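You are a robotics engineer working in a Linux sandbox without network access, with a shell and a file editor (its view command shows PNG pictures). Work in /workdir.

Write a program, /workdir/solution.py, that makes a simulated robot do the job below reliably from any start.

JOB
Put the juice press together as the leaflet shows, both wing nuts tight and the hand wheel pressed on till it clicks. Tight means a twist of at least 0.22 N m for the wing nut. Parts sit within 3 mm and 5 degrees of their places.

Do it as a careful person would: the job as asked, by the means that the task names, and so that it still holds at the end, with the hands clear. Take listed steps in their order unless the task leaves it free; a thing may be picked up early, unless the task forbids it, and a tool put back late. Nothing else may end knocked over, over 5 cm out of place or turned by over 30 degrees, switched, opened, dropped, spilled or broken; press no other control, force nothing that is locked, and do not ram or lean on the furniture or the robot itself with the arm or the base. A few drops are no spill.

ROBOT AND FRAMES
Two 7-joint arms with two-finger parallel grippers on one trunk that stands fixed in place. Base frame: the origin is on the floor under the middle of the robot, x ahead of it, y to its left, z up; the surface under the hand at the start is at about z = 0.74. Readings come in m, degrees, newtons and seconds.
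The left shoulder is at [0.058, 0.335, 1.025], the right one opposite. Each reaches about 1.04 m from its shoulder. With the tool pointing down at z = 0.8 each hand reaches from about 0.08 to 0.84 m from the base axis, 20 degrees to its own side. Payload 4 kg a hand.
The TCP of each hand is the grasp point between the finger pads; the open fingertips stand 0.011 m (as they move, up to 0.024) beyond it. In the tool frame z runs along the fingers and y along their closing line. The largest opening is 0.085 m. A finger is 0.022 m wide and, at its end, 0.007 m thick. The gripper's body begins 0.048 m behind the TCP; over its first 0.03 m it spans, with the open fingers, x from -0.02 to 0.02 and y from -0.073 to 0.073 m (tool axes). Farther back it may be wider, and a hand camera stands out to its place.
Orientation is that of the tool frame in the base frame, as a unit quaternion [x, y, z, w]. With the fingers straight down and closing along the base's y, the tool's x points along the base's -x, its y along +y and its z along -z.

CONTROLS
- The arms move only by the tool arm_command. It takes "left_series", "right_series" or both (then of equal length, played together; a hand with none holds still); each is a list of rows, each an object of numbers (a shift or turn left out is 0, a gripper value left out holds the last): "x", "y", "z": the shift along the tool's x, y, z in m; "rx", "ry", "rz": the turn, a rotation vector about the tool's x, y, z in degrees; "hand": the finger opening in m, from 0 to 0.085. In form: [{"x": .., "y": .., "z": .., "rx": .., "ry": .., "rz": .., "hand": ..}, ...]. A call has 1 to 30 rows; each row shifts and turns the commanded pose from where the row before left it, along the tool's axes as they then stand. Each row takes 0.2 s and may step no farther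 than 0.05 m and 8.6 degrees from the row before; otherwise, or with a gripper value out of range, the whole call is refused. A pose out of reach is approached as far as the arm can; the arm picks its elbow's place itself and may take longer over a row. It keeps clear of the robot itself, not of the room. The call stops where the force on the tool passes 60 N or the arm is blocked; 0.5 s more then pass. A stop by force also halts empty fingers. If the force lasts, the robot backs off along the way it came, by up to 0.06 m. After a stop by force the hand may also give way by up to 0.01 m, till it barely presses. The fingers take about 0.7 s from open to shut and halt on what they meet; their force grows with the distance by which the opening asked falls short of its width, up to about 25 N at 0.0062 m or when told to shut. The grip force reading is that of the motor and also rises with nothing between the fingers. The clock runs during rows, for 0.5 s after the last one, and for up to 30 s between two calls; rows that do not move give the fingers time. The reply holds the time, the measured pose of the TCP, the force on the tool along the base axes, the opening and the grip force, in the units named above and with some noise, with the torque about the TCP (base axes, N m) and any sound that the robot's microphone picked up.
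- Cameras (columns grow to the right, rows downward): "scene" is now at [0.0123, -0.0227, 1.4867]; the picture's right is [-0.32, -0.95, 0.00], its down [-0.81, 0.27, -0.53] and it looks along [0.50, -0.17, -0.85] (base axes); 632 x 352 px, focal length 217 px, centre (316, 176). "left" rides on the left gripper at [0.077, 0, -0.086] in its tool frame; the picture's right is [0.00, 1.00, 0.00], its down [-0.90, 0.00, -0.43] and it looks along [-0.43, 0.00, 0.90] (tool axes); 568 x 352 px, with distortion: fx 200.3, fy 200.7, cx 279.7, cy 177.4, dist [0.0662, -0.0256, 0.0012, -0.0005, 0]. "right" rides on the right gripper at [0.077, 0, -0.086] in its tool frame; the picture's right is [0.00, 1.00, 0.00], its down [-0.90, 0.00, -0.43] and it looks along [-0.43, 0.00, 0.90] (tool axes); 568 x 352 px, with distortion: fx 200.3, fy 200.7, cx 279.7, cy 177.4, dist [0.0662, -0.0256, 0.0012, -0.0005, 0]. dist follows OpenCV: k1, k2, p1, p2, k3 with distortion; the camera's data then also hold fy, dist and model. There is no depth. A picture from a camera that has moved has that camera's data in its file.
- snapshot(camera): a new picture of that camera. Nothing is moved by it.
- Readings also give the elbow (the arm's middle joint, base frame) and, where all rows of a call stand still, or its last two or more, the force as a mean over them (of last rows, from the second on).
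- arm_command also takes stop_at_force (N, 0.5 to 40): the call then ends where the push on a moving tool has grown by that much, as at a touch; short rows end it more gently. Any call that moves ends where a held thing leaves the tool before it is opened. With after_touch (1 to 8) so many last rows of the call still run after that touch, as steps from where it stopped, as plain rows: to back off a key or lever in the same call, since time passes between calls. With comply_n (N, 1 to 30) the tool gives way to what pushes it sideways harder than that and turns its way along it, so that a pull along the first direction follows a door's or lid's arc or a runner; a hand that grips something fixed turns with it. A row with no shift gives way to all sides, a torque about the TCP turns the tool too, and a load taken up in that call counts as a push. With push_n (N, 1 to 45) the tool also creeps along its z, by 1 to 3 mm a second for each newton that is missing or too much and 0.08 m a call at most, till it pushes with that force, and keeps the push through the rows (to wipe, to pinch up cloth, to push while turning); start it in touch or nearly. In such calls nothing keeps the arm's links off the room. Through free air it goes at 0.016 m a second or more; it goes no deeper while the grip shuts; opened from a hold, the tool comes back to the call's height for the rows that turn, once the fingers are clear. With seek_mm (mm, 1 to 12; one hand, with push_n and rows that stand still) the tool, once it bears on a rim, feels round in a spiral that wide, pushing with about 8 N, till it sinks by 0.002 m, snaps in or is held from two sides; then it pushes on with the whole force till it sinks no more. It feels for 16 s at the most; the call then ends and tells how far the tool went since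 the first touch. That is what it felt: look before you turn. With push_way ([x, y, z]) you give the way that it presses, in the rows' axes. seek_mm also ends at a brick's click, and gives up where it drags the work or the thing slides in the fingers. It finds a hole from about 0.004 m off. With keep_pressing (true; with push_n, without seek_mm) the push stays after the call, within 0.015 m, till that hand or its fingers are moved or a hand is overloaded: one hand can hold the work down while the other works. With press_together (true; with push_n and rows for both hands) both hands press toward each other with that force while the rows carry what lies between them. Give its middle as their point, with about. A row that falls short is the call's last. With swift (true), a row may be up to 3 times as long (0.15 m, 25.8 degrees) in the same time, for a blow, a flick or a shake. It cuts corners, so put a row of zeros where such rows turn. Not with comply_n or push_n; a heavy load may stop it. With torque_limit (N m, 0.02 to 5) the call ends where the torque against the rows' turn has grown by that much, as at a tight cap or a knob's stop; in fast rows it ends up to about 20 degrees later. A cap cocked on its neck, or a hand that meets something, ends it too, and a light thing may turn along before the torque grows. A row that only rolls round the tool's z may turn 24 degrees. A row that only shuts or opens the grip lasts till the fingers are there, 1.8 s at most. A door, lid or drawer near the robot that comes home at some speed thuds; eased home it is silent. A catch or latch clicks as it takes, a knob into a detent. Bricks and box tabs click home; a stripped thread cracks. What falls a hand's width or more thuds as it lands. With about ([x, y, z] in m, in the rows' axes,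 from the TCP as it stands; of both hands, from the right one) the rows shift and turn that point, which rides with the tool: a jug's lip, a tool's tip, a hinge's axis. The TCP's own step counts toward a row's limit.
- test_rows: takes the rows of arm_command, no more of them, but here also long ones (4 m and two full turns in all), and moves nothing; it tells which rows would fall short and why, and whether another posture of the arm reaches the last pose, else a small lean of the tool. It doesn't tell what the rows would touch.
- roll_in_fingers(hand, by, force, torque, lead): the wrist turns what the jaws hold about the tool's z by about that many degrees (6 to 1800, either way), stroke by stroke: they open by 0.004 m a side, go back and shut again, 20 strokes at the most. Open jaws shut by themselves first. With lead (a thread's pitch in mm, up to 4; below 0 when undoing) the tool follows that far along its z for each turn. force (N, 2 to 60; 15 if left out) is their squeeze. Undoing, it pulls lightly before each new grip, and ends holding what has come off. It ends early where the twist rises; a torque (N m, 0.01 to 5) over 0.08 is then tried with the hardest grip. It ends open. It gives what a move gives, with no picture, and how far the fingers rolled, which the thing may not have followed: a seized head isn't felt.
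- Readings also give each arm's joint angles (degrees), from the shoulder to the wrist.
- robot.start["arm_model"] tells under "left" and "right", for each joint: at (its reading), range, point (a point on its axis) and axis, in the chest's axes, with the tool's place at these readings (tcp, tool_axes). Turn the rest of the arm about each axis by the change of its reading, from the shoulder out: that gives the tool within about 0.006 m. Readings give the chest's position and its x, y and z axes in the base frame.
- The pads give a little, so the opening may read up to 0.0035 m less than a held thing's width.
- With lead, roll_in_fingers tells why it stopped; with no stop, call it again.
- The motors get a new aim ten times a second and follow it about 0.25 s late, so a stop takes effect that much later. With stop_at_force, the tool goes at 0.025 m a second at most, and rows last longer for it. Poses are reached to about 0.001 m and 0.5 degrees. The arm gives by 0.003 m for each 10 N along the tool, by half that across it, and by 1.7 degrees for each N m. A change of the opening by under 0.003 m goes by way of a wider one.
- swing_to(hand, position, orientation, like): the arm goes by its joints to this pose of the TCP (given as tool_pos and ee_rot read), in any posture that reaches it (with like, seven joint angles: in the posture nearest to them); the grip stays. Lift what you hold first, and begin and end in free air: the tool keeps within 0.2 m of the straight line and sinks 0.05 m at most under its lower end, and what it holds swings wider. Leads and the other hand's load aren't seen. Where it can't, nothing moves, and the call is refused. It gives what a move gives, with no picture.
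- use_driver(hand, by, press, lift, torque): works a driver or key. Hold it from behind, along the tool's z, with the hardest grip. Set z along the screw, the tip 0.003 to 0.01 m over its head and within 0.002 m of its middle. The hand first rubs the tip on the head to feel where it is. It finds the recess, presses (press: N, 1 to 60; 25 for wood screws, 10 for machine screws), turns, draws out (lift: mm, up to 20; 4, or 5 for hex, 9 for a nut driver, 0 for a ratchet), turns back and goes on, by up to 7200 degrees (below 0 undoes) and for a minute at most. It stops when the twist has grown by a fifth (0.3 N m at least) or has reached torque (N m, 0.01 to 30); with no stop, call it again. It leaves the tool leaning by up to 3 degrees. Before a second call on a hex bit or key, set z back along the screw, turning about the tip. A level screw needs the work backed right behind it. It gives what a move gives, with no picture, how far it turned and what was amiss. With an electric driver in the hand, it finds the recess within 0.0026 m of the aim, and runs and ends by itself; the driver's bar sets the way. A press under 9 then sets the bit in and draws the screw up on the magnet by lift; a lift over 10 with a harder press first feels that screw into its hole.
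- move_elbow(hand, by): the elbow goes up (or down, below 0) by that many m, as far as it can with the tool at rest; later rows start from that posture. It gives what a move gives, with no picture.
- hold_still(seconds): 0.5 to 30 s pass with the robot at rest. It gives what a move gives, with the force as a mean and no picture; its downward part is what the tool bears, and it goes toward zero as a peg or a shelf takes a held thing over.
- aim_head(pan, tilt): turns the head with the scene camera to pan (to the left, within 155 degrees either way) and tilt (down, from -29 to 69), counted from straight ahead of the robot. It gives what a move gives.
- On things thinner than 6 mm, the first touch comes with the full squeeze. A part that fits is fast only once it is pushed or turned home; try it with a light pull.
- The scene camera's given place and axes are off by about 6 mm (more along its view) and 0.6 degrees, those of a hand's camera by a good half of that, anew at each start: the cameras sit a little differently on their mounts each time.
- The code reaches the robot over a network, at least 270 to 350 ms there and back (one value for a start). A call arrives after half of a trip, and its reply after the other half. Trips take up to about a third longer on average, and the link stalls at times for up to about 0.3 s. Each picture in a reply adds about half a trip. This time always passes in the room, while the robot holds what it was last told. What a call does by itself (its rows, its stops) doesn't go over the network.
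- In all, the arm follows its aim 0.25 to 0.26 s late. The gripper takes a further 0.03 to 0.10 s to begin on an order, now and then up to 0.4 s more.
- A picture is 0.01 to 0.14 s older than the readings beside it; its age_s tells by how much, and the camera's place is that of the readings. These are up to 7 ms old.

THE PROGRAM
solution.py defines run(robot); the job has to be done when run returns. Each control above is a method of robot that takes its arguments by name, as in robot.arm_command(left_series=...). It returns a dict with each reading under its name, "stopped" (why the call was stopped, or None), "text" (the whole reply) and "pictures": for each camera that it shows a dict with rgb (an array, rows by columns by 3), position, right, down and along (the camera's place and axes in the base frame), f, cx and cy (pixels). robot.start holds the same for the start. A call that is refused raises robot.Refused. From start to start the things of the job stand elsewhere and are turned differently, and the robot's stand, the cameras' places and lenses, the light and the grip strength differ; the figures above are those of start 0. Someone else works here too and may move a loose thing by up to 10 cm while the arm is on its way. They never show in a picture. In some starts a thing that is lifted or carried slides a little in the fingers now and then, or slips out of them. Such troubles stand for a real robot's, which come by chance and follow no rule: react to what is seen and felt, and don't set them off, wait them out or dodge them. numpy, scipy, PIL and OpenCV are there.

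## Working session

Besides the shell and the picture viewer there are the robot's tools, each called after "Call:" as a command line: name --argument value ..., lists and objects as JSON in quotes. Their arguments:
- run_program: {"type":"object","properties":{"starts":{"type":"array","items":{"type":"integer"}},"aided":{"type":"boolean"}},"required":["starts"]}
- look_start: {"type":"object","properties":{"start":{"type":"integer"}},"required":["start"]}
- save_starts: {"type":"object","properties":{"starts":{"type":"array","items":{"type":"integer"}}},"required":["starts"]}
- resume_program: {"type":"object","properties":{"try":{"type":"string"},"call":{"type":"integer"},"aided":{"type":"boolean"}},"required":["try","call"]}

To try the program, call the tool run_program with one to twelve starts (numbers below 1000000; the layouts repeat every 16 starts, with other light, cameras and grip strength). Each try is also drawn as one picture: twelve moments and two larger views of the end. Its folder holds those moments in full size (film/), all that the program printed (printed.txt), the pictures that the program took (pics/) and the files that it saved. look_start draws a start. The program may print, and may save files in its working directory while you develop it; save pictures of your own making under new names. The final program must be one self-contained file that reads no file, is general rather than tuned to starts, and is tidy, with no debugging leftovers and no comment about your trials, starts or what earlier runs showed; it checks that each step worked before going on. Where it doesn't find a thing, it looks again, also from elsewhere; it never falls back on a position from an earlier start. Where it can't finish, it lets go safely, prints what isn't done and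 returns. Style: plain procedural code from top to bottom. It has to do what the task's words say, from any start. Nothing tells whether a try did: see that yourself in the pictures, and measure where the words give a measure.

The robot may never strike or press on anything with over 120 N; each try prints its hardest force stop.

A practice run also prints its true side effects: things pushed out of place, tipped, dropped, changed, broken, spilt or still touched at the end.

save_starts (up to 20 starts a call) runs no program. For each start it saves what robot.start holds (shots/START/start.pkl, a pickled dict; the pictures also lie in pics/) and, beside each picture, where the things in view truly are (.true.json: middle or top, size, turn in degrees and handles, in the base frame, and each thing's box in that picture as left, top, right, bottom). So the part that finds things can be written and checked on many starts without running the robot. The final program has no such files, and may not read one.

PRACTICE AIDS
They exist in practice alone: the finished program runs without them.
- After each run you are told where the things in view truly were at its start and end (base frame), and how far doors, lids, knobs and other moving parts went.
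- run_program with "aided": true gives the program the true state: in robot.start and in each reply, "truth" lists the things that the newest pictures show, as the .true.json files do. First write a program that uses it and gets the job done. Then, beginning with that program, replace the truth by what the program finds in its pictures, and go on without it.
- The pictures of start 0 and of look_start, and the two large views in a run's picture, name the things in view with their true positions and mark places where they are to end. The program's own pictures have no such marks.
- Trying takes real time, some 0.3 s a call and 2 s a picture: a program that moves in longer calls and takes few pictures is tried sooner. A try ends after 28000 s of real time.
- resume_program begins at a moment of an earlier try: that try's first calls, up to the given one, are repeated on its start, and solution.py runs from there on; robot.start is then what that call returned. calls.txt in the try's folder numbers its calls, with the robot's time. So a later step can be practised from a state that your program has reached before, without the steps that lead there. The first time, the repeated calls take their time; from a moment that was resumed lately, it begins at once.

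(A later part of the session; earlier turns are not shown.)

```bash
cd /workdir && cat src/60_work.py
```

```text
# ---------------------------------------------------------------- picking up and setting down

DEPTH = {'drain plate': 0.014, 'strainer': 0.016, 'stave': 0.014, 'hoop': 0.013, 'press head': 0.031, 'wing nut': 0.003,
         'hand wheel': 0.011}
PITCH = 0.00125


def where(hand, point):
    """Where a point is that rides with the tool."""
    position, frame = measured(hand)
    return position + frame @ point


def centre(hand, point, goal, tolerance):
    """Bring a point of the tool to the goal, which the arm hits only roughly each time; False if it touches."""
    for _ in range(4):
        error = goal - where(hand, point)
        if np.linalg.norm(error[:2]) < tolerance and abs(error[2]) < 0.002:
            break
        if shift(hand, error, stop_at_force=5):
            return False
    return True


def lower(hand, point, goal, depth, beyond, tolerance, force):
    """Centre a point of the tool this far over the goal, then let it down till it is beyond it or touches.
    Tells how far above the goal it ends."""
    if centre(hand, point, goal + depth * UP, tolerance):
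        error = goal - where(hand, point)
        shift(hand, error * [0.5, 0.5, 1] - beyond * UP, stop_at_force=force)
    return where(hand, point)[2] - goal[2]


def holding(way):
    return abs(width(way.hand) - way.grip.span + 0.0005) < 0.0033


def overlap(way, pose):
    """How far the fingertips reach below the top of the thing that they hold in this pose."""
    return (way.load[:, :3] @ axes(pose)[2]).max() - lowest_finger(way.grip.span, pose[4])


def let_go(way):
    """Open the fingers and draw them off the thing."""
    set_fingers(way.hand, max(way.grip.opening, width(way.hand) + 0.007))
    shift(way.hand, (overlap(way, pose_of(way.hand)) + 0.012) * UP)


def slide_out(way, margin):
    """Draw a thing sideways from under what hangs over it."""
    steps = (np.arange(0, 0.07, 0.003)[:, None, None] * direction(np.arange(0, 360, 15))).reshape(-1, 2)
    poses = lifted(way.pick, 0.004) + np.pad(steps, ((0, 0), (0, 3)))
    rows = way.rows[beside(way.pick[:2], way.rows).argsort()[:30]]
    free = np.minimum(clearance(poses, way.load, rows) - margin, clearance(poses, hand_balls(way.grip.span), rows)) > 0
    if free.argmax():
        shift(way.hand, 0.0015 * UP)
        shift(way.hand, np.r_[steps[free.argmax()], 0], stop_at_force=12)


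def reach_down(way, depth):
    """Bring the fingers from above to the pick, or a little beside it if one of them meets an edge; tells whether
    they got there."""
    hand = way.hand
    if follow(hand, line(pose_of(hand), lifted(way.pick, depth)), stop_at_force=5):
        for aside in (0, 0.003, -0.003):
            if lower(hand, np.zeros(3), way.pick[:3] + aside * axes(way.pick)[:, 1], depth, 0, 0.001, 4) < 0.004:
                if now.reply['stopped']:
                    shift(hand, 0.001 * UP)
                return True
            shift(hand, 0.006 * UP)
    shift(hand, 0.03 * UP)
    now.failed.append(way.pick)
    return False


def pick_up(way):
    """Grip a thing and lift it a little; tells whether the hand has it."""
    hand, thing, grip = way.hand, way.thing, way.grip
    depth = overlap(way, way.pick) + 0.006
    upright_on_table = thing.place[3] == TABLE and not tip_of(thing.place)
    check = upright_on_table and thing.kind != 'stave' and way.target is not None
    just_seen, thing.just_seen = thing.just_seen, False
    opening = OPEN if check else grip.opening
    if not go(hand, raised(lifted(way.pick, 0.06 if check else depth), hand_balls(opening), way.rows, 0.012), opening):
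        now.failed.append(way.pick)
        return False
    if check:
        if not still_there(hand, thing) and not just_seen:
            return False
        way.pick = min(holds(hand, thing.place, grip, way.pick[4], grip.step), key=lambda pose: abs(pose[3] - way.pick[3]))
        set_fingers(hand, grip.opening)
    if not reach_down(way, depth):
        return False
    set_fingers(hand, 0)
    position, frame = measured(hand)
    way.point = (thing.place[[0, 1, 3]] - position) @ frame
    way.point[1] = -grip.off[1]
    if not holding(way):
        now.failed.append(way.pick)
        let_go(way)
        return False
    if hull_of(thing.kind, thing.place)[:, 2].min() < TABLE + 0.004:
        slide_out(way, 0.004 if upright_on_table else 0)
    shift(hand, 0.02 * UP)
    if not holding(way):
        raise Lost
    return True


def carry_over(way, pose, height):
    """Carry the thing to at least this height over a pose; tells whether it got there."""
    return go(way.hand, raised(lifted(pose, height), np.vstack([hand_balls(way.grip.span), way.load]), way.rows, 0.012), 0, way)


def put_aside(way):
    """Set what the hand holds on a free part of the table and let go; tells about where it then is."""
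    hand = way.hand
    way.grip = Record(**dict(vars(way.grip), span=width(hand), opening=min(max(way.grip.opening, width(hand) + 0.01), OPEN)))
    pose = resting_pose(way, pose_of(hand))
    if pose is not None and carry_over(way, pose, 0.025):
        lower(hand, np.zeros(3), pose[:3], 0.02, 0.012, 0.003, 3)
    else:
        shift(hand, -0.3 * UP, stop_at_force=3)
    point = where(hand, way.load[:, :3].mean(0))
    let_go(way)
    return point


def push(way):
    """Put the shut fingers down beside a thing and push it along; tells about where it then is."""
    hand = way.hand
    now.failed.append(way.pick)
    if go(hand, raised(lifted(way.pick, 0.02), hand_balls(0), obstacles(), 0.012), 0):
        if follow(hand, line(pose_of(hand), way.pick), stop_at_force=4):
            shift(hand, way.step, stop_at_force=6)
            shift(hand, -0.15 * way.step)
        shift(hand, 0.03 * UP)
    return middle_of(way.thing.kind, way.thing.place) + way.step


# ---------------------------------------------------------------- fitting the parts

def set_down(way, force):
    """Carry the thing over its target and let it down till it bears; tells how far above the target that is."""
    depth = DEPTH[way.thing.kind] + 0.006
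    if not carry_over(way, way.put, depth + 0.012):
        raise Lost
    gap = lower(way.hand, way.point, way.target[[0, 1, 3]], depth, 0.006, 0.0007, force)
    if not holding(way):
        raise Lost
    return gap


def feel_in(way, force, seek):
    """Feel round for the way in; tells how far above the target the thing then is."""
    play(way.hand, [{'x': 0}] * 3, push_n=force, seek_mm=seek)
    return where(way.hand, way.point)[2] - way.target[3]


def seat(way, seek):
    if set_down(way, 10) > 0.003:
        if feel_in(way, 8, seek) > 0.008:
            return False
        shift(way.hand, (way.target[[0, 1, 3]] - where(way.hand, way.point)) * [0.7, 0.7, 0], stop_at_force=6)
    return True


def press_on(way, seek):
    """Push the hand wheel onto the spindle till it clicks."""
    set_down(way, 10)
    if 'snap' not in now.reply['text']:
        feel_in(way, 25, seek)
    return 'snap' in now.reply['text'] and 'pop' not in now.reply['text']


def fast(hand):
    """Try with a light pull whether the held thing is fixed."""
    before = measured(hand)[0][2]
    return bool(play(hand, [{'z': -0.0015}] * 6, stop_at_force=8)) and measured(hand)[0][2] < before + 0.005


def tighten(hand):
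    """Turn on in small steps: the fingers slide round the boss till they meet the wings, then the twist rises."""
    for _ in range(10):
        play(hand, [{'rz': 3.5}] * 2)
        if now.reply[hand + '_wrist_torque'][2] > 0.6:
            return True
    return False


def screw_on(way, seek):
    """Start a wing nut on its stud and run it down, half a turn to a grip, till it is tight."""
    hand = way.hand
    last_yaw = bearing(way.put[:2] - SHOULDER[hand][:2]) + 90
    way.put[3] = last_yaw + 240
    if set_down(way, 4) > 0.0015 and seek > 3:
        feel_in(way, 6, 3)
    for _ in range(4):
        play(hand, [{'rz': 15}] * 4, push_n=4, torque_limit=0.2)
    if not fast(hand):
        return False
    pose = np.r_[way.target[:2], pose_of(hand)[2] + 0.002, 0, 0]
    for _ in range(22):
        pose[3] = pose_of(hand)[3] + 180
        play(hand, [{'hand': 0.052}] + [{'rz': -22.5}] * 8)
        follow(hand, [pose])
        set_fingers(hand, 0)
        if width(hand) < 0.002:
            raise Lost
        count = round((pose[3] - last_yaw) / 18)
        pose[2] -= PITCH * count / 20
        if play(hand, [{'rz': 18, 'z': PITCH / 20}] * count, torque_limit=0.15) and tighten(hand):
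            return True
    raise Trouble('the wing nut does not get tight')


def move_part(way, finish):
    """Take a thing along a way; None if it ends at the way's target, else the point round which to look for it."""
    try:
        if not pick_up(way):
            return middle_of(way.thing.kind, way.thing.place)
        if way.target is not None and any(finish(way, seek) for seek in (3, 6)):
            let_go(way)
            return None
    except Lost:
        pass
    try:
        if width(way.hand) > 0.002:
            return put_aside(way)
    except Lost:
        pass
    return np.r_[pose_of(way.hand)[:2], TABLE + 0.02]


def loose_parts(kind):
    return [thing for thing in now.things if thing.kind == kind and not thing.step]


def bring(kind, target, finish):
    """Take a loose thing of this kind to a target, whatever happens to it on the way, and give that thing.
    One that has gone out of sight is looked for again when no other of its kind is left."""
    now.failed = []
    for _ in range(14):
        home = now.rack if kind == 'stave' else now.base
        if not loose_parts(kind) and not look_for(add_thing(kind, target), middle_of(home.kind, home.place), []):
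            raise Trouble(f'the {kind} is not to be seen')
        way = plan(loose_parts(kind), target)
        thing = way.thing
        thing.step = None
        point = move_part(way, finish if way.target is target else seat) if way.grip.span else push(way)
        if point is not None:
            look_for(thing, point, [target])
            continue
        thing.place = way.target.copy()
        if kind == 'wing nut':
            thing.place[2] = pose_of(way.hand)[3]
        if way.target is target:
            return thing
    raise Trouble(f'the {kind} could not be brought to its place')


def clear_base():
    """Set the head further off if its bar hangs over the base."""
    for head in loose_parts('press head'):
        hull = hull_of(head.kind, head.place)
        if beside(hull[hull[:, 2] > TABLE + 0.05], pillars([now.base])).min() < 0.004:
            ways = [way for way in (direct([head], place) for place in resting_places(head)[:30]) if way]
            if not ways:
                raise Trouble('the press head is in the way, with no room for it elsewhere')
            rooms = [beside(hull_of(head.kind, way.target), way.rows).min() for way in ways]
            bring(head.kind, ways[np.argmin([way.cost + ramp(room, 0.08, 0.03) for way, room in zip(ways, rooms)])].target, seat)


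def step_of(kind, x, y, yaw, height, finish=seat):
    """A step of the leaflet: a kind of part, its place in the base's frame, and how it is fitted."""
    return Record(kind=kind, point=(x, y), yaw=yaw, height=height, finish=finish)


STEPS = [step_of('drain plate', 0, 0, 0, 0.028),
         step_of('strainer', -SOCKET, 0, 0, 0.022),
         *(step_of('stave', *POCKET * direction(angle), angle + 90, 0.028)
           for angle in (-90, 90, -60, -120, -30, -150, 0, 180, 30, 150, 60, 120)),
         step_of('hoop', 0, 0, 0, 0.115),
         step_of('press head', 0, 0, 90, 0.100),
         *(step_of('wing nut', 0, side, 0, 0.192, screw_on) for side in (-POST, POST)),
         step_of('hand wheel', 0, 0, 0, 0.205, press_on)]


def steps_due():
    return [step for step in STEPS if all(thing.step is not step for thing in now.things)]


def fit_part(step):
    target = standing(placed(step.point, now.base.place), now.base.place[2] + step.yaw, TABLE + step.height)
    bring(step.kind, target, step.finish).step = step


def withdraw():
    """Let down and release what the hand may still hold, and take the hand away."""
    hand = now.out
    if hand and now.reply[hand + '_finger_force'] > 10 and width(hand) > 0.002:
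        shift(hand, -0.3 * UP, stop_at_force=3)
        set_fingers(hand, min(width(hand) + 0.012, OPEN))
    if hand:
        go(hand, PARK[hand], OPEN)


def run(robot):
    now.robot, now.reply, now.things, now.out, now.failed = robot, robot.start, [], None, []
    now.aim, now.doubt, now.grey = {}, {}, {}
    now.mount = {hand: np.zeros(8) for hand in HANDS}
    try:
        take_stock()
        clear_base()
        for _ in range(2 * len(STEPS)):
            if steps_due():
                fit_part(steps_due()[0])
    except (Trouble, robot.Refused) as trouble:
        print(f'Stopped: {trouble}.')
    try:
        withdraw()
    except (Trouble, robot.Refused) as trouble:
        print(f'The hand is not quite clear: {trouble}.')
    missing = ', '.join(step.kind for step in steps_due())
    print(f'Not fitted: {missing}.' if missing else 'The press is put together.')
```

```bash
cd /workdir && cat dev/mk.sh dev/ed.py dev/lg.sh dev/ds.sh dev/hook_log.py dev/hook_main.py dev/drop.py dev/e6.py dev/e5.py; ls; ls runs 2>/dev/null | tail -5
```

```text
#!/bin/bash
cd /workdir; cat src/*.py dev/hook_log.py dev/hook_main.py "$@" > solution.py; python -c "import ast;ast.parse(open('solution.py').read())"
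def sub(f,a,b,n=1):
    s=open(f).read(); assert s.count(a)>=1,(f,a); assert n==0 or s.count(a)==n,(f,a,s.count(a)); open(f,'w').write(s.replace(a,b))
def between(f,a,b,new):
    s=open(f).read(); i=s.index(a); j=s.index(b,i) if b else len(s); open(f,'w').write(s[:i]+new+s[j:])
H,S,P,F,L,K,W=['/workdir/src/'+n+'.py' for n in '10_head 15_shapes 20_pictures 30_find 40_plan 50_look 60_work'.split()]
#!/bin/bash
# lg.sh run from to width
awk -v a=$2 -v b=${3:-99999} '{ if (match($0,/\[[0-9]+\]/) && RSTART<6) n=substr($0,RSTART+1,RLENGTH-2)+0; if (n>=a && n<=b) print }' runs/$1/log.txt | grep -v '^ *File\|^    [a-z~(_]\|^     ' | sed "s/ q\[[^]]*\]//; s/'stop_at_force'/sf/; s/'torque_limit'/tl/; s/the torque grew by the amount asked/TORQ/; s/it sank and bears again, or is held from two sides/SANK/; s/  */ /g" | { if [ -z "$T" ]; then sed 's/ T\[[^]]*\]//'; else cat; fi; } | cut -c1-${4:-200}
#!/bin/bash
# ds.sh run : one line per event of a drop test
grep -h '^==\|dropped\|TRUE\|# found\|# plan\|TROUBLE\|MISSING\|^look_for\|left the tool' /workdir/runs/$1/log.txt | python3 -c "
import sys,re
for l in sys.stdin:
    n=lambda s:[float(x) for x in re.findall(r'-?\d+\.?\d*(?:e-?\d+)?',s)]
    if l.startswith('=='): print('\n'+l.split()[1],end=' ')
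    elif 'dropped' in l: v=n(l); print(f'DROP{v[0]:.0f}/{v[1]:.0f}',end=' ')
    elif 'left the tool' in l: print('(lost)',end=' ')
    elif l.startswith('look_for'): print('L'+l.split('[')[1].split(']')[0],end='')
    elif '# found' in l: v=n(l); print(f'(tip{(v[4]**2+v[5]**2)**.5:.0f} z{(v[3]-.74)*1000:.0f})',end=' ')
    elif 'TRUE' in l: v=n(l.split('err')[1]); c=n(l.split('TRUE')[1]); print(f'T[{c[0]:.3f},{c[1]:.3f},{c[2]:.3f}]e{sum(x*x for x in v)**.5:.0f}',end=' ')
    elif '# plan' in l: print('>'+re.search(r'(left|right) cost',l)[1][0]+('p' if 'span 0 ' in l else 'r' if 'to None' in l else 'd'),end=' ')
    else: print(l.strip(),end=' ')
print()
" | grep -v '^\[[0-9]*\] >.d $' | grep -v '^$'

# ======== dev logging
np.set_printoptions(precision=4,suppress=True,linewidth=190)
import pickle, time as _time
_print=print
def log(*a):
    with open('log.txt','a') as f: _print(*a,file=f)
def print(*a):
    log(*a)
    if not str(a[0]).startswith('=='): _print(*a)
class _Spy:
    def __init__(s,r): s.r=r; s.start=r.start; s.Refused=r.Refused; s.n=0; s.truth={}; s.shots=[]
    def __getattr__(s,name):
        def call(**kw):
            s.count=s.__dict__.get('count',0)+1
            if s.count>globals().get('CAP',850): raise SystemError('call cap')
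            r=getattr(s.r,name)(**kw); s.n+=1
            if name=='snapshot':
                s.last_truth=r.get('truth',[]); log(f'  [{s.n}] pic',kw['camera'])
                if globals().get('TRUTH_HOOK'): TRUTH_HOOK(s.last_truth)
                return r
            if name=='test_rows': return r
            h=kw.get('hand') or ('left' if 'left_series' in kw else 'right' if 'right_series' in kw else now.out or 'right')
            known=('the left tool went','the right tool went','stopped in row','time','left_','right_','chest','head pan','left joints','right joints')
            extra=[l[:150] for l in r['text'].split('\n') if not l.startswith(known)]
            R=Rotation.from_quat(r[h+'_ee_rot']).as_matrix(); p=np.array(r[h+'_tool_pos'])*1000
            y=(bearing(R[:,1])-90)%360; l=np.degrees(np.arctan2(-R[2,0],-R[2,2])); sd=np.degrees(np.arcsin(R[2,1]))
            import sys
            who=[]; f=sys._getframe(1)
            while f and len(who)<2:
                if f.f_code.co_name not in ('play','follow','shift'): who.append(f.f_code.co_name)
                f=f.f_back
            opts={k:v for k,v in kw.items() if not k.endswith('series') and k not in('hand','position','orientation','like')}
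            log(f"  [{s.n}] t{r['time']:.1f} {who[1][:9]}>{who[0][:9]} {h[0]} {p[0]:.1f} {p[1]:.1f} {p[2]:.1f} y{y:.1f} l{l:.1f} s{sd:.1f} F{r[h+'_wrist_force']} T{r[h+'_wrist_torque']} w{r[h+'_gripper_width']*1000:.1f} q{np.round(r[h+'_joint angles']).astype(int).tolist()}".replace(', ',','),opts or '',(r['stopped'] or '').split('; the commanded')[0].replace('the force on the tool changed by as much as was asked','TOUCH').replace('stopped in row','row').replace(' (left hand)','').replace(' (right hand)','')[:200],extra or '')
            return r
        return call

import traceback
def _wrap(name,show):
    f=globals()[name]
    def g(*a,**k):
        r=f(*a,**k); log('   #',name,show(r,*a)); return r
    globals()[name]=g
_wrap('plan',lambda w,*a: w and f'{w.thing.kind} {w.hand} cost {w.cost:.2f} span {w.grip.span} from {w.thing.place} to {w.target} pick {w.pick} put {getattr(w,"put",getattr(w,"lean",getattr(w,"step",0)))}')
_wrap('find',lambda r,*a:(a[0],round(float(r[0]),2),r[1]))
_wrap('lower',lambda r,h,p,g,*a:f'gap {r*1000:.1f} off {np.round((where(h,p)-g)[:2]*1000,1)}')
_wrap('feel_in',lambda r,w,*a:f'gap {r*1000:.1f} off {np.round((where(w.hand,w.point)[:2]-w.target[:2])*1000,1)}')
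_wrap('calibrate',lambda r,*a:(now.mount,now.base.place,now.rack.place))
_wrap('find_fallen',lambda r,*a:(a[0],round(float(r[0]),2),r[1],r[1] is not None and middle_of(a[0],r[1])))
_lf=look_for
def look_for(thing,point,likely):
    log(f'look_for {thing.kind} [{now.robot.n}] t{now.reply["time"]:.0f}',point); _save(); r=_lf(thing,point,likely); log('   # found' if r else '   # MISSING',thing.place); return r
def _save():
    pickle.dump(dict({k:v for k,v in vars(now).items() if k not in('robot','reply')},things=[Record(**dict(vars(t),step=t.step and 1+[s is t.step for s in STEPS].index(True))) for t in now.things]),open(f'state_{now.robot.n}.pkl','wb'))
_fit=fit_part
def fit_part(*a,**k):
    _save(); print(f'== [{now.robot.n}] t{now.reply["time"]:.0f}',a[0].kind,np.round(a[0].point,3)); return _fit(*a,**k)
_run=run
def run(robot):
    try: _run(_Spy(robot))
    except Exception: print(traceback.format_exc()[-500:])

_drop=[None]
_fl=follow
def follow(hand,path,opening=None,**o):
    import sys
    if _drop[0] is None or opening!=0 or sys._getframe(1).f_locals.get('way') is None: return _fl(hand,path,opening,**o)
    f=_drop[0]; _drop[0]=None
    path=np.array(path); k=int(f*(len(path)-1))
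    position,frame=now.aim[hand]; rows=[]
    for pose,nf in zip(path[:k+4],axes(path[:k+4])):
        st=np.r_[frame.T@(pose[:3]-position),Rotation.from_matrix(frame.T@nf).as_rotvec(degrees=True)]
        st=st/max(1,np.linalg.norm(st[:3])/.0495,np.linalg.norm(st[3:])/8.5)
        rows.append(dict(zip(ROW,st))); position,frame=pose[:3],nf
    rows[k]['hand']=min(width(hand)+0.008,0.085)
    if len(rows)>30: play(hand,rows[:-8]); rows=rows[-8:]
    play(hand,rows); set_fingers(hand,0)
    log('   # dropped at row',k,'of',len(path),path[k])
    return False

CAP=620
_lf2=look_for
def look_for(thing,point,likely):
    try: return _lf2(thing,point,likely)
    finally:
        T=now.robot.last_truth; T=T.get('things',T) if isinstance(T,dict) else T
        for t in T:
            if t['name'].endswith(thing.kind[-4:]) and all(np.linalg.norm(middle_of(o.kind,o.place)-t['centre'])>0.004 for o in others_than(thing)):
                log('   # TRUE',t['centre'],t.get('size'),t.get('yaw'),'err',((middle_of(thing.kind,thing.place)-t['centre'])*1000).round(1))
def _run(robot):
    k=known(robot); rng=np.random.default_rng(k+SEED); clear_base()
    fit_part(STEPS[0])
    STEPS.pop(1)
    calm=rng.integers(0,7); n=0
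    try:
        while steps_due()[0].kind=='stave' and now.reply['time']<TMAX:
            _drop[0]=rng.uniform(0,1)**1.6 if n>=calm else None; n+=1
            fit_part(steps_due()[0])
    except (Trouble,now.robot.Refused) as e: print('TROUBLE',e)
    withdraw()
SEED,TMAX=400,1150

CAP=650
def quick_nut(way,seek):
    way.put[3]=bearing(way.put[:2]-SHOULDER[way.hand][:2])+330
    set_down(way,4)
    for _ in range(4): play(way.hand,[{'rz':15}]*4,push_n=4,torque_limit=0.2)
    return fast(way.hand)
def attempt(drop,*a):
    if now.reply['time']>TMAX: return
    _drop[0]=rng.uniform(0.3,1) if drop else None
    n=[t for t in now.things if t.kind==a[0] and not t.fitted]
    try: fit_part(*a)
    except (Trouble,now.robot.Refused) as e:
        print('TROUBLE',e); t=_last[0]; t.fitted=True; t.place=standing([2,2],0,0); withdraw()
_last=[None]
_mp=move_part
def move_part(way,finish): _last[0]=way.thing; return _mp(way,finish)
def _run(robot):
    global rng,TMAX
    k=known(robot); rng=np.random.default_rng(k+SEED); TMAX=900
    if k in (0,13,11):
        attempt(0,'drain plate',0,0,0,0.028)
        for what,angle in zip({0:'ffdfdfdfdfdd',13:'dffdfdfdfdfd',11:'fffffdfdfdfd'}[k],(-90, 90, -60, -120, -30, -150, 0, 180, 30, 150, 60, 120)):
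            attempt(what=='d','stave', *POCKET * direction(angle), angle + 90, 0.028)
        attempt(1,'hoop', 0, 0, 0, 0.115)
    else:
        attempt(1,'drain plate',0,0,0,0.028)
        attempt(1,'strainer', -SOCKET, 0, 0, 0.022)
        attempt(1,'press head', 0, 0, 90, 0.100)
        attempt(1,'wing nut', 0, -POST, 0, 0.192, quick_nut)
        attempt(1,'wing nut', 0, POST, 0, 0.192, quick_nut)
        attempt(1,'hand wheel', 0, 0, 0, 0.205, press_on)
    withdraw()
SEED=200
clean_020.py
data
dev
pics
runs
shots
solution.py
src
src_021
src_026
src_before_fallen
start0
027_start30
027_start31
027_start33
027_start41
027_start5
```

```bash
cd /workdir && cat dev/h1.py dev/h3.py dev/h4.py dev/f2.py dev/resume.py
```

```text
__name__='x'
exec(open('/workdir/dev/f2.py').read())
CASES=[('026_start33',378,(0.686,0.107,0.802)),('026_start24',379,(0.441,0.029,0.802)),('026_start41',107,(0.498,0.085,0.802)),('026_start22',92,(0.626,-0.072,0.802)),
('026_start26',282,(0.589,-0.023,0.788)),('026_start5',271,(0.651,0.059,0.808)),('026_start23',99,(0.486,-0.057,0.757)),('026_start20',172,(0.556,-0.215,0.786)),('026_start24',144,(0.466,-0.227,0.791))]
def crop(p,pt,r=60,s=2.0,places=(),shape=None):
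    (u,v),ok=project(p,np.array(pt))
    im=cv2.resize(cv2.getRectSubPix(show(p.rgb),(2*r,2*r),(float(u),float(v))),None,fx=s,fy=s,interpolation=cv2.INTER_CUBIC)
    cv2.circle(im,(int(r*s),int(r*s)),3,(0,0,255),1)
    for place,col in zip(places,((0,255,0),(255,0,0),(255,0,255))):
        _,px,n=silhouette(p,shape or SHAPES['stave'],place)
        for q,m in zip(px,n):
            a=(q-[u,v]+r)*s; cv2.line(im,tuple(a.astype(int)),tuple((a+m*2).astype(int)),col,1)
    return im
def casepics(run,call,n=7):
    fs,ns=runpics(run); state(run,call)
    return [loadpic(f) for f,k in zip(fs,ns) if k>call][:n]
# all stave searches of drop runs, offline
exec(open('/workdir/dev/h1.py').read())
def events(run):
    out=[]; cur=None
    for l in open(f'runs/{run}/log.txt'):
        n=lambda s:[float(x) for x in re.findall(r'-?\d+\.?\d*(?:e-?\d+)?',s)]
        if l.startswith('look_for'): v=n(l.split(' t')[1]); cur=Record(run=run,kind=l[9:].split(' [')[0],call=int(l.split('[')[1].split(']')[0]),point=np.array(v[1:4]),true=[],pics=[],found=None); out.append(cur)
        elif cur and '] pic ' in l: cur.pics.append(int(l.split('[')[1].split(']')[0]))
        elif cur and '# found' in l: cur.found=np.array(n(l))
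        elif cur and '# TRUE' in l: v=n(l.split('TRUE')[1]); cur.true.append(v[:3]); cur.err=np.array(v[-3:])/1000
        elif '# plan' in l or l.startswith('=='): cur=None
    return [e for e in out if e.true and len(e.pics)>3]
def setup(e):
    fs,ns=runpics(e.run); state(e.run,e.call)
    P=[loadpic(f) for f,k in zip(fs,ns) if k in e.pics]
    # the sought thing: the loose one of this kind whose place is nearest to the last plan's
    L=[l for l in open(f'runs/{e.run}/log.txt').read().split(f'look_for {e.kind} [{e.call}]')[0].split('\n') if '# plan' in l][-1]
    fr=np.array([float(x) for x in L.split('from [')[1].split(']')[0].split()])
    th=min((t for t in now.things if t.kind==e.kind),key=lambda t:np.linalg.norm(t.place[:2]-fr[:2]))
    return th,P
def one(e):
    th,P=setup(e); nr=3 if P[0].position[2]>1.05 else 0
    t0=time.time(); likely=resting_places(th)+[th.place] if e.kind=='stave' else [th.place]
    res=[]
    for Q,c,r in ((P[:nr+4],e.point[:2],0.25),(P,*WHOLE_TABLE))[:1+(len(P)>nr+4)]:
        s,p=find_fallen(e.kind,Q,others_than(th),c,r,likely)
        res.append((len(Q),s,p,999 if p is None else min(np.linalg.norm(middle_of(e.kind,p)-t) for t in e.true)*1000))
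    if os.environ.get('FALSE') and p is not None:
        th.place=p; s,p=find_fallen(e.kind,Q,now.things,c,r,resting_places(th) if e.kind=='stave' else []); res.insert(0,(0,s,p,0))
    return e,res,time.time()-t0
if sys.argv[0].endswith('h3.py'):
    from multiprocessing import get_context
    E=[e for r in sorted(glob.glob(f'runs/{sys.argv[1]}*')) for e in events(r[5:])]
    if len(sys.argv)>2: E=[e for e in E if f'{e.run.split("start")[1]}:{e.call}' in sys.argv[2:]]
    def job(i):
        e,res,dt=one(E[i]); return f'{e.run.split("start")[1]}:{e.call} z{(e.true[-1][2]-TABLE)*1000:.0f} '+' | '.join(f'n{n} s{s:.2f} tip{0 if p is None else tip_of(p):.0f} e{err:.1f}' for n,s,p,err in res)+f' {dt:.0f}s'+(' BAD' if res[-1][3]>3 else '')
    import types; m=sys.modules['x']=types.ModuleType('x'); m.job=job
    with get_context('fork').Pool(2) as pool:
        for r in pool.imap(job,range(len(E))): print(r,flush=True)
exec(open('/workdir/dev/h3.py').read())
ims=[]
for a in sys.argv[2:]:
    st,call=a.split(':')[:2]; e=[e for e in events(f'{sys.argv[1]}_start{st}') if e.call==int(call)][0]
    th,P=setup(e); n=int((a.split(':')+[7])[2]); P=P[:n]
    likely=resting_places(th)+[th.place] if e.kind=='stave' else [th.place]
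    s,p=find_fallen(e.kind,P,others_than(th),*((e.point[:2],0.25) if n<=7 else WHOLE_TABLE),likely); 
    if os.environ.get('FALSE'): th.place=p; s,p=find_fallen(e.kind,P,now.things,*((e.point[:2],0.25) if n<=7 else WHOLE_TABLE),resting_places(th)); e.true=[middle_of(e.kind,p)]
    m=middle_of(e.kind,p); t=min(e.true,key=lambda t:np.linalg.norm(m-t))
    shape=SHAPES.get('fallen '+e.kind,SHAPES[e.kind]); seen=showing(P,m)
    print(a,round(s,2),p,'err',((m-t)*1000).round(1),e.true,'agr',round(agreement(seen,shape,p),2),'col',round(colouring(seen,shape,p),2),'sup',support(e.kind,p,others_than(th)))
    for q in (showing(P,np.array(t),7)+P)[:7]:
        q2=Record(**vars(q)); q2.rgb=q.rgb*(1-0.0*q.alike[...,None]); b=cv2.morphologyEx(q.alike,cv2.MORPH_GRADIENT,np.ones((2,2)))>0; q2.rgb[b]=[0,0.6,1.5]
        ims.append(label(crop(q2,t,70,1.5,[p],shape),a))
tile(ims,7)
# offline look_for test: python dev/f2.py run statecall kind x y [n pictures]
exec(open('/workdir/dev/lab.py').read())
def runpics(run):
    fs=[f for f in sorted(glob.glob(f'runs/{run}/pics/*.png')) if 'scene' not in f and '/000_' not in f]
    ns=[int(m) for m in re.findall(r'\[(\d+)\] pic ',open(f'runs/{run}/log.txt').read())]
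    return fs,ns
def state(run,call):
    vars(now).update(pickle.load(open(f'runs/{run}/state_{call}.pkl','rb')))
    for t in now.things:
        k=getattr(t,'step',getattr(t,'fitted',0)); t.step=STEPS[k-1] if k else None; t.just_seen=getattr(t,'just_seen',False)
if __name__=='__main__':
  for run,call,idx,pt in (('018_start25',148,(0.4891,0.2462),(0.4004,0.3994)),('018_start17',325,(0.6019,-0.0067),(0.5003,0.1504)),('018_start20',239,None,(0.4502,-0.0514))):
    fs,ns=runpics(run); print(run,len(fs),len(ns)); state(run,call)
    P=[loadpic(f) for f,n in zip(fs,ns) if n>call][:4]
    th=[t for t in now.things if t.kind=='stave' and (tip_of(t.place) if idx is None else np.linalg.norm(t.place[:2]-idx)<0.002)][0]
    if not P: continue
    t0=time.time(); s,p=find_fallen('stave',P,others_than(th),np.array(pt),0.25,[th.place]); print(s,p,time.time()-t0)
# usage: python dev/resume.py run call 'python statements'  -> writes dev/stub.py
import sys,base64,zlib,os
run,call,body=sys.argv[1:4]
data=base64.b64encode(zlib.compress(open(f'/workdir/runs/{run}/state_{call}.pkl','rb').read())).decode()
open('/workdir/dev/stub.py','w').write(f'''
def _run(robot):
    import base64,zlib
    vars(now).update(pickle.loads(zlib.decompress(base64.b64decode({data!r}))))
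    for t in now.things:
        k=getattr(t,'step',getattr(t,'fitted',0)); t.step=STEPS[k-1] if k else None
    robot.n={call}
    now.robot,now.reply=robot,robot.start
    now.aim={{h:now.aim.get(h) or measured(h) for h in HANDS}}; now.doubt={{h:.5 for h in HANDS}}
'''+''.join('    '+l+'\n' for l in body.split('\n')))
```

```bash
cd /workdir && export OMP_NUM_THREADS=1 && dev/lg.sh 027_start23 222 262 | grep -v ' pic \|view>' | cut -c1-260; python dev/h4.py 027 23:229
```

```text
 [222] t619.2 move_part>let_go r 439.2 -265.2 906.4 y150.1 l-0.2 s-0.1 F[1.2,-0.4,-0.1] w22.0 
== [222] t619 stave [ 0.054 -0.031]
 # plan stave right cost 0.27 span 0.01 from [ 0.4462 0.0872 89.7593 0.752 0. 0. ] to [ 0.5239 -0.2418 59.9892 0.768 0. 0. ] pick [ 0.4462 0.0872 0.8515 269.7593 0. ] put [ 0.5239 -0.2418 0.8675 239.9
 [223] t624.0 go>travel r 448.0 89.3 880.8 y269.8 l-0.1 s-0.1 F[-0.6,0.8,0.7] w22.0 
 [224] t625.0 pick_up>reach_dow r 447.6 87.4 882.0 y269.8 l-0.2 s-0.1 F[-0.3,-0.5,1.0] w22.0 {sf: 5} 
 [225] t627.0 g>lower r 446.1 86.3 850.3 y269.8 l-0.1 s-0.1 F[0.1,0.5,0.4] w22.0 {sf: 4} 
 # lower gap -1.2 off [-0.7 -1. ]
 [226] t628.5 pick_up>set_finge r 446.3 86.3 850.8 y269.8 l-0.2 s-0.1 F[-0.2,0.1,1.1] w10.0 
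 [227] t629.5 move_part>pick_up r 445.9 85.2 871.4 y269.8 l-0.2 s-0.1 F[-0.5,0.1,0.6] w10.0 
 [228] t631.2 go>travel r 456.5 55.3 971.0 y267.6 l-0.2 s-0.0 F[-0.5,-0.9,-1.3] w18.1 
 [229] t632.6 travel>set_finge r 456.5 55.2 970.9 y267.6 l-0.2 s-0.0 F[0.2,-0.1,-0.2] w0.1 
 # dropped at row 0 of 15 [ 0.4453 0.0851 0.9041 269.8381 -0.243 ]
look_for stave [229] t633 [0.4559 0.0551 0.76 ]
 [230] t638.0 go>travel r 297.4 -549.5 1119.9 y149.9 l-0.1 s-0.1 F[0.2,-1.0,-0.5] w85.4 
 [231] t642.4 go>travel l 477.9 58.2 998.1 y77.8 l0.3 s0.2 F[0.7,-0.2,-0.3] w85.2 
 [233] t645.6 go>travel l 427.3 102.0 1000.0 y147.9 l-20.2 s0.3 F[-0.5,0.3,-0.3] w85.2 
 [235] t649.3 go>travel l 487.3 74.5 999.9 y227.4 l-0.2 s-0.1 F[-0.1,0.2,0.1] w85.2 
 [237] t657.0 go>travel l 414.1 48.6 909.8 y9.9 l18.1 s0.0 F[0.2,-0.3,0.1] w85.2 
 [239] t660.7 go>travel l 462.8 15.1 928.3 y100.2 l18.0 s-0.2 F[-0.2,0.0,-0.9] w85.2 
 [241] t664.3 go>travel l 496.4 63.0 909.8 y189.9 l18.1 s0.0 F[-0.7,0.8,-0.3] w85.2 
 [243] t668.0 go>travel l 449.1 96.7 910.9 y279.8 l18.1 s-0.3 F[0.7,-0.1,-0.6] w85.2 
 # find_fallen ('stave', 0.67, array([ 0.4402, 0.0871, 123.3809, 0.752 , 0. , 0. ]), array([0.4402, 0.0871, 0.802 ]))
 # found [ 0.4402 0.0871 123.3809 0.752 0. 0. ]
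 # TRUE [0.442, 0.088, 0.802] [0.024, 0.01, 0.1] -90.0 err [-1.8 -0.9 0. ]
 # plan stave right cost 0.40 span 0.01 from [ 0.4402 0.0871 123.3809 0.752 0. 0. ] to [ 0.5239 -0.2418 59.9892 0.768 0. 0. ] pick [ 0.4402 0.0871 0.8515 303.3809 0. ] put [ 0.5239 -0.2418 0.8675 239.
 [245] t685.7 go>travel l 298.8 500.6 1120.1 y210.0 l0.2 s-0.1 F[0.5,-0.9,0.6] w85.2 
 [246] t686.9 go>travel l 299.8 500.0 1120.0 y210.0 l0.2 s-0.1 F[0.4,0.1,-0.5] w85.2 
 [247] t691.3 go>swing l 300.3 500.2 1120.2 y210.0 l0.1 s-0.0 F[0.3,-0.2,-0.8] w85.2 
 [248] t692.5 go>travel l 299.1 500.0 1119.6 y210.0 l0.1 s-0.1 F[-0.3,-0.1,0.2] w85.2 
 [249] t698.1 go>travel r 440.6 88.6 881.2 y303.1 l-0.1 s-0.2 F[0.2,-1.3,-0.2] w21.8 
 [250] t699.2 pick_up>reach_dow r 441.5 87.7 881.4 y303.0 l-0.1 s-0.2 F[-0.1,0.3,0.9] w21.8 {sf: 5} 
 [251] t701.2 g>lower r 440.9 87.7 851.0 y303.1 l-0.1 s-0.2 F[0.0,0.5,-0.1] w21.8 {sf: 4} 
 # lower gap -0.5 off [0.2 0.5]
 [252] t702.4 pick_up>set_finge r 441.2 88.0 851.1 y303.0 l-0.2 s-0.1 F[0.6,0.4,0.1] w10.0 
 [253] t703.4 move_part>pick_up r 440.3 87.9 870.8 y303.1 l-0.2 s-0.3 F[0.2,0.1,-1.4] w10.0 
 [254] t707.5 go>travel r 525.1 -241.9 979.9 y239.9 l0.3 s0.1 F[0.0,0.0,0.3] w10.0 
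 [255] t712.0 lower>centre r 525.2 -240.6 885.6 y240.0 l0.2 s0.1 F[0.1,-0.2,-0.7] w10.0 {sf: 5} 
 [256] t713.5 g>lower r 525.8 -240.1 882.2 y239.9 l0.4 s0.2 F[-0.9,-0.5,0.4] w10.0 {sf: 10} row 1: TOUCH 
 # lower gap 15.1 off [0.9 0.3]
 [257] t719.8 g>feel_in r 526.3 -237.8 866.7 y240.0 l-1.3 s-0.4 F[-0.7,0.3,0.4] w10.0 {'push_n': 8, 'seek_mm': 3} row 3: SANK 
 # feel_in gap -0.4 off [1.9 5.6]
 [258] t720.9 <genexpr>>seat r 525.9 -239.4 867.0 y240.2 l-2.0 s-0.5 F[1.6,4.2,-0.3] w10.0 {sf: 6} 
 [259] t722.0 let_go>set_finge r 524.9 -241.6 866.6 y240.0 l-1.3 s-0.4 F[-0.6,-0.1,-0.2] w22.1 
 [260] t723.1 move_part>let_go r 525.3 -240.4 904.8 y240.1 l-1.3 s-0.4 F[-0.1,-0.2,-0.2] w22.1 
== [260] t723 stave [-0.054 -0.031]
 # plan stave right cost 0.55 span 0.01 from [ 0.5164 0.1269 89.7593 0.752 0. 0. ] to [ 0.4165 -0.2418 -60.0108 0.768 0. 0. ] pick [ 0.5164 0.1269 0.8515 269.7593 0. ] put [ 0.4165 -0.2418 0.8675 299.
 [261] t727.1 go>travel r 517.4 126.7 880.2 y269.4 l0.3 s-0.3 F[-0.3,-0.1,0.9] w22.1 
 [262] t728.1 pick_up>reach_dow r 517.4 126.5 880.2 y269.9 l0.6 s0.1 F[0.1,0.3,-1.1] w22.1 {sf: 5} 
23:229 0.67 [ 0.445   0.0874 82.9266  0.7509 -3.8025 -0.6381] err [-0.4 -0.7 -1.2] [[0.442, 0.088, 0.802]] agr 0.77 col 1.0 sup 1.0
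```

View /workdir/pics/a.png

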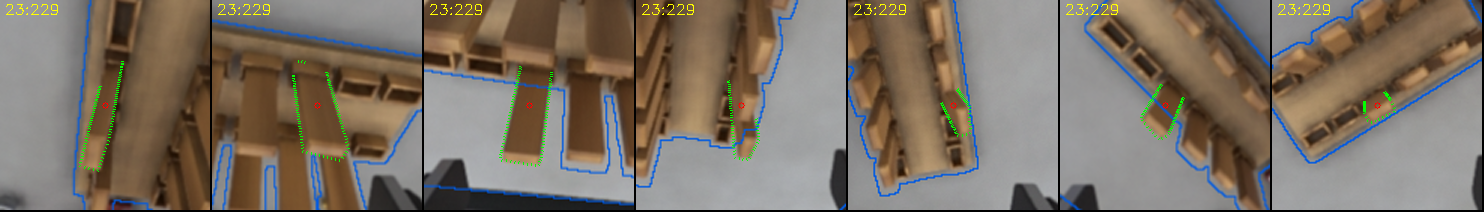

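```bash
cd /workdir && export OMP_NUM_THREADS=1 && dev/lg.sh 027_start5 38 80 | grep -v ' pic \|view>\|go>travel' | cut -c1-260; dev/lg.sh 027_start30 245 300 | grep -v ' pic \|view>\|go>travel' | cut -c1-260; python dev/h4.py 027 5:47 30:252
```

```text
 [38] t88.2 let_go>set_finge r 573.6 -196.8 874.1 y269.9 l-6.6 s-1.4 F[0.2,-0.1,-0.5] w32.8 
 [39] t89.3 move_part>let_go r 574.2 -196.2 904.9 y269.9 l-6.6 s-1.4 F[0.0,1.0,-0.6] w32.8 
== [39] t89 stave [ 0.031 -0.054]
 # plan stave right cost 0.27 span 0.01 from [ 0.6417 -0.0324 83.5568 0.752 0. 0. ] to [ 0.6021 -0.3137 30.028 0.768 0. 0. ] pick [ 0.6417 -0.0324 0.8515 263.5568 0. ] put [ 0.6021 -0.3137 0.8675 210.
 [41] t93.4 pick_up>reach_dow r 641.4 -33.1 882.0 y263.7 l0.1 s0.2 F[0.3,-0.6,-0.2] w21.7 {sf: 5} 
 [42] t94.4 lower>centre r 642.7 -32.5 881.7 y263.7 l0.1 s0.1 F[-0.1,-0.4,-0.1] w21.7 {sf: 5} 
 [43] t96.4 g>lower r 642.8 -32.7 850.2 y263.7 l0.1 s0.2 F[-0.4,0.8,0.7] w21.7 {sf: 4} 
 # lower gap -1.3 off [ 0.6 -0.4]
 [44] t97.6 pick_up>set_finge r 642.3 -32.3 851.3 y263.7 l0.2 s0.0 F[-1.4,0.7,1.3] w9.9 
 [45] t98.6 move_part>pick_up r 642.3 -31.3 870.6 y263.7 l0.1 s0.1 F[1.0,0.3,-0.7] w9.9 
 [47] t101.7 travel>set_finge r 634.3 -87.0 970.2 y252.8 l-0.1 s0.1 F[-0.8,0.1,-0.4] w0.3 
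 # dropped at row 1 of 14 [ 0.6418 -0.0314 0.9365 263.6764 0.0764]
look_for stave [47] t102 [ 0.6338 -0.0871 0.76 ]
 # find_fallen ('stave', 0.3, array([ 0.6406, -0.0315, 72.3031, 0.74 , 0. , 0. ]), array([ 0.6406, -0.0315, 0.79 ]))
 # find_fallen ('stave', 0.29, array([ 0.6428, -0.0315, 84.7584, 0.74 , 0. , 0. ]), array([ 0.6428, -0.0315, 0.79 ]))
 [245] t688.8 move_part>let_go r 409.7 -210.0 904.1 y269.9 l0.2 s-0.5 F[-1.0,-1.3,0.2] w22.3 
== [245] t689 stave [0.054 0.031]
 # plan stave right cost 0.51 span 0.01 from [ 0.4665 0.1982 93.2282 0.752 0. 0. ] to [ 0.5247 -0.1796 119.9868 0.768 0. 0. ] pick [ 0.4665 0.1982 0.8515 273.2282 0. ] put [ 0.5247 -0.1796 0.8675 119.
 [247] t694.1 pick_up>reach_dow r 467.3 198.1 882.6 y273.2 l-0.2 s0.1 F[-0.2,-0.1,-0.1] w22.3 {sf: 5} 
 [248] t696.2 g>lower r 466.6 197.7 852.0 y273.2 l-0.2 s0.1 F[-0.4,0.0,0.1] w22.3 {sf: 4} 
 # lower gap 0.5 off [-0.4 -0.6]
 [249] t697.6 pick_up>set_finge r 466.6 197.9 852.6 y273.2 l-0.2 s0.1 F[-0.2,-0.6,0.2] w9.9 
 [250] t698.8 move_part>pick_up r 465.8 199.0 872.3 y273.3 l0.1 s0.1 F[0.1,0.0,-0.1] w9.9 
 [252] t703.6 travel>set_finge r 491.2 93.5 970.6 y210.9 l0.1 s-0.1 F[-0.3,0.6,-0.5] w0.0 
 # dropped at row 8 of 26 [ 0.4815 0.1284 0.9695 231.5049 0.0606]
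look_for stave [252] t704 [0.4907 0.0933 0.76 ]
 # find_fallen ('stave', 0.28, array([ 0.5348, 0.2058, 116.5395, 0.765 , -4.8316, -29.6922]), array([0.5422, 0.1818, 0.8083]))
 [270] t766.5 go>swing l 300.2 500.0 1119.9 y210.0 l0.1 s-0.0 F[-0.5,-0.1,0.1] w85.2 
 # find_fallen ('stave', 0.42, array([ 0.5454, 0.1984, 93.8972, 0.757 , 1.4015, -22.6761]), array([0.5479, 0.1793, 0.8031]))
 # find_fallen ('stave', 0.36, array([ 0.5546, 0.1982, 89.2458, 0.7572, -2.2052, -22.5052]), array([0.5525, 0.1791, 0.8033]))
 # found [ 0.5546 0.1982 89.2458 0.7572 -2.2052 -22.5052]
 # TRUE [0.526, 0.165, 0.799] [0.024, 0.01, 0.1] -80.0 err [26.5 14.1 4.3]
 # TRUE [0.535, 0.208, 0.803] [0.024, 0.01, 0.1] -87.0 err [ 17.5 -28.9 0.3]
 # TRUE [0.543, 0.163, 0.802] [0.024, 0.01, 0.1] -87.0 err [ 9.5 16.1 1.3]
 # plan stave left cost 1.33 span 0.01 from [ 0.5364 0.2021 93.2282 0.752 0. 0. ] to [ 0.5247 -0.1796 119.9868 0.768 0. 0. ] pick [ 0.5365 0.2002 0.8528 273.2282 -8. ] put [ 0.5238 -0.1779 0.8688 119.
 [298] t847.9 pick_up>reach_dow l 536.1 200.1 884.1 y273.2 l-8.1 s0.2 F[-0.4,-0.7,-1.0] w22.6 {sf: 5} 
 [299] t850.0 g>lower l 534.9 199.9 851.8 y273.2 l-8.1 s0.1 F[-0.1,0.5,-0.6] w22.6 {sf: 4} 
 # lower gap -1.0 off [-1.1 -0.1]
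 [300] t851.4 pick_up>set_finge l 535.6 199.5 853.0 y273.1 l-8.1 s0.1 F[-0.9,0.5,0.6] w11.3 
5:47 0.3 [ 0.6406 -0.0315 72.3031  0.74    0.      0.    ] err [  3.6  14.5 -19. ] [[0.637, -0.046, 0.809], [0.637, -0.078, 0.803]] agr 0.47 col 0.63 sup 1.0
30:252 0.28 [  0.5348   0.2053 116.991    0.7652  -5.1222 -29.6799] err [-0.8 18.3  6.5] [[0.526, 0.165, 0.799], [0.535, 0.208, 0.803], [0.543, 0.163, 0.802]] agr 0.44 col 1.0 sup 0.7454545454545455
```

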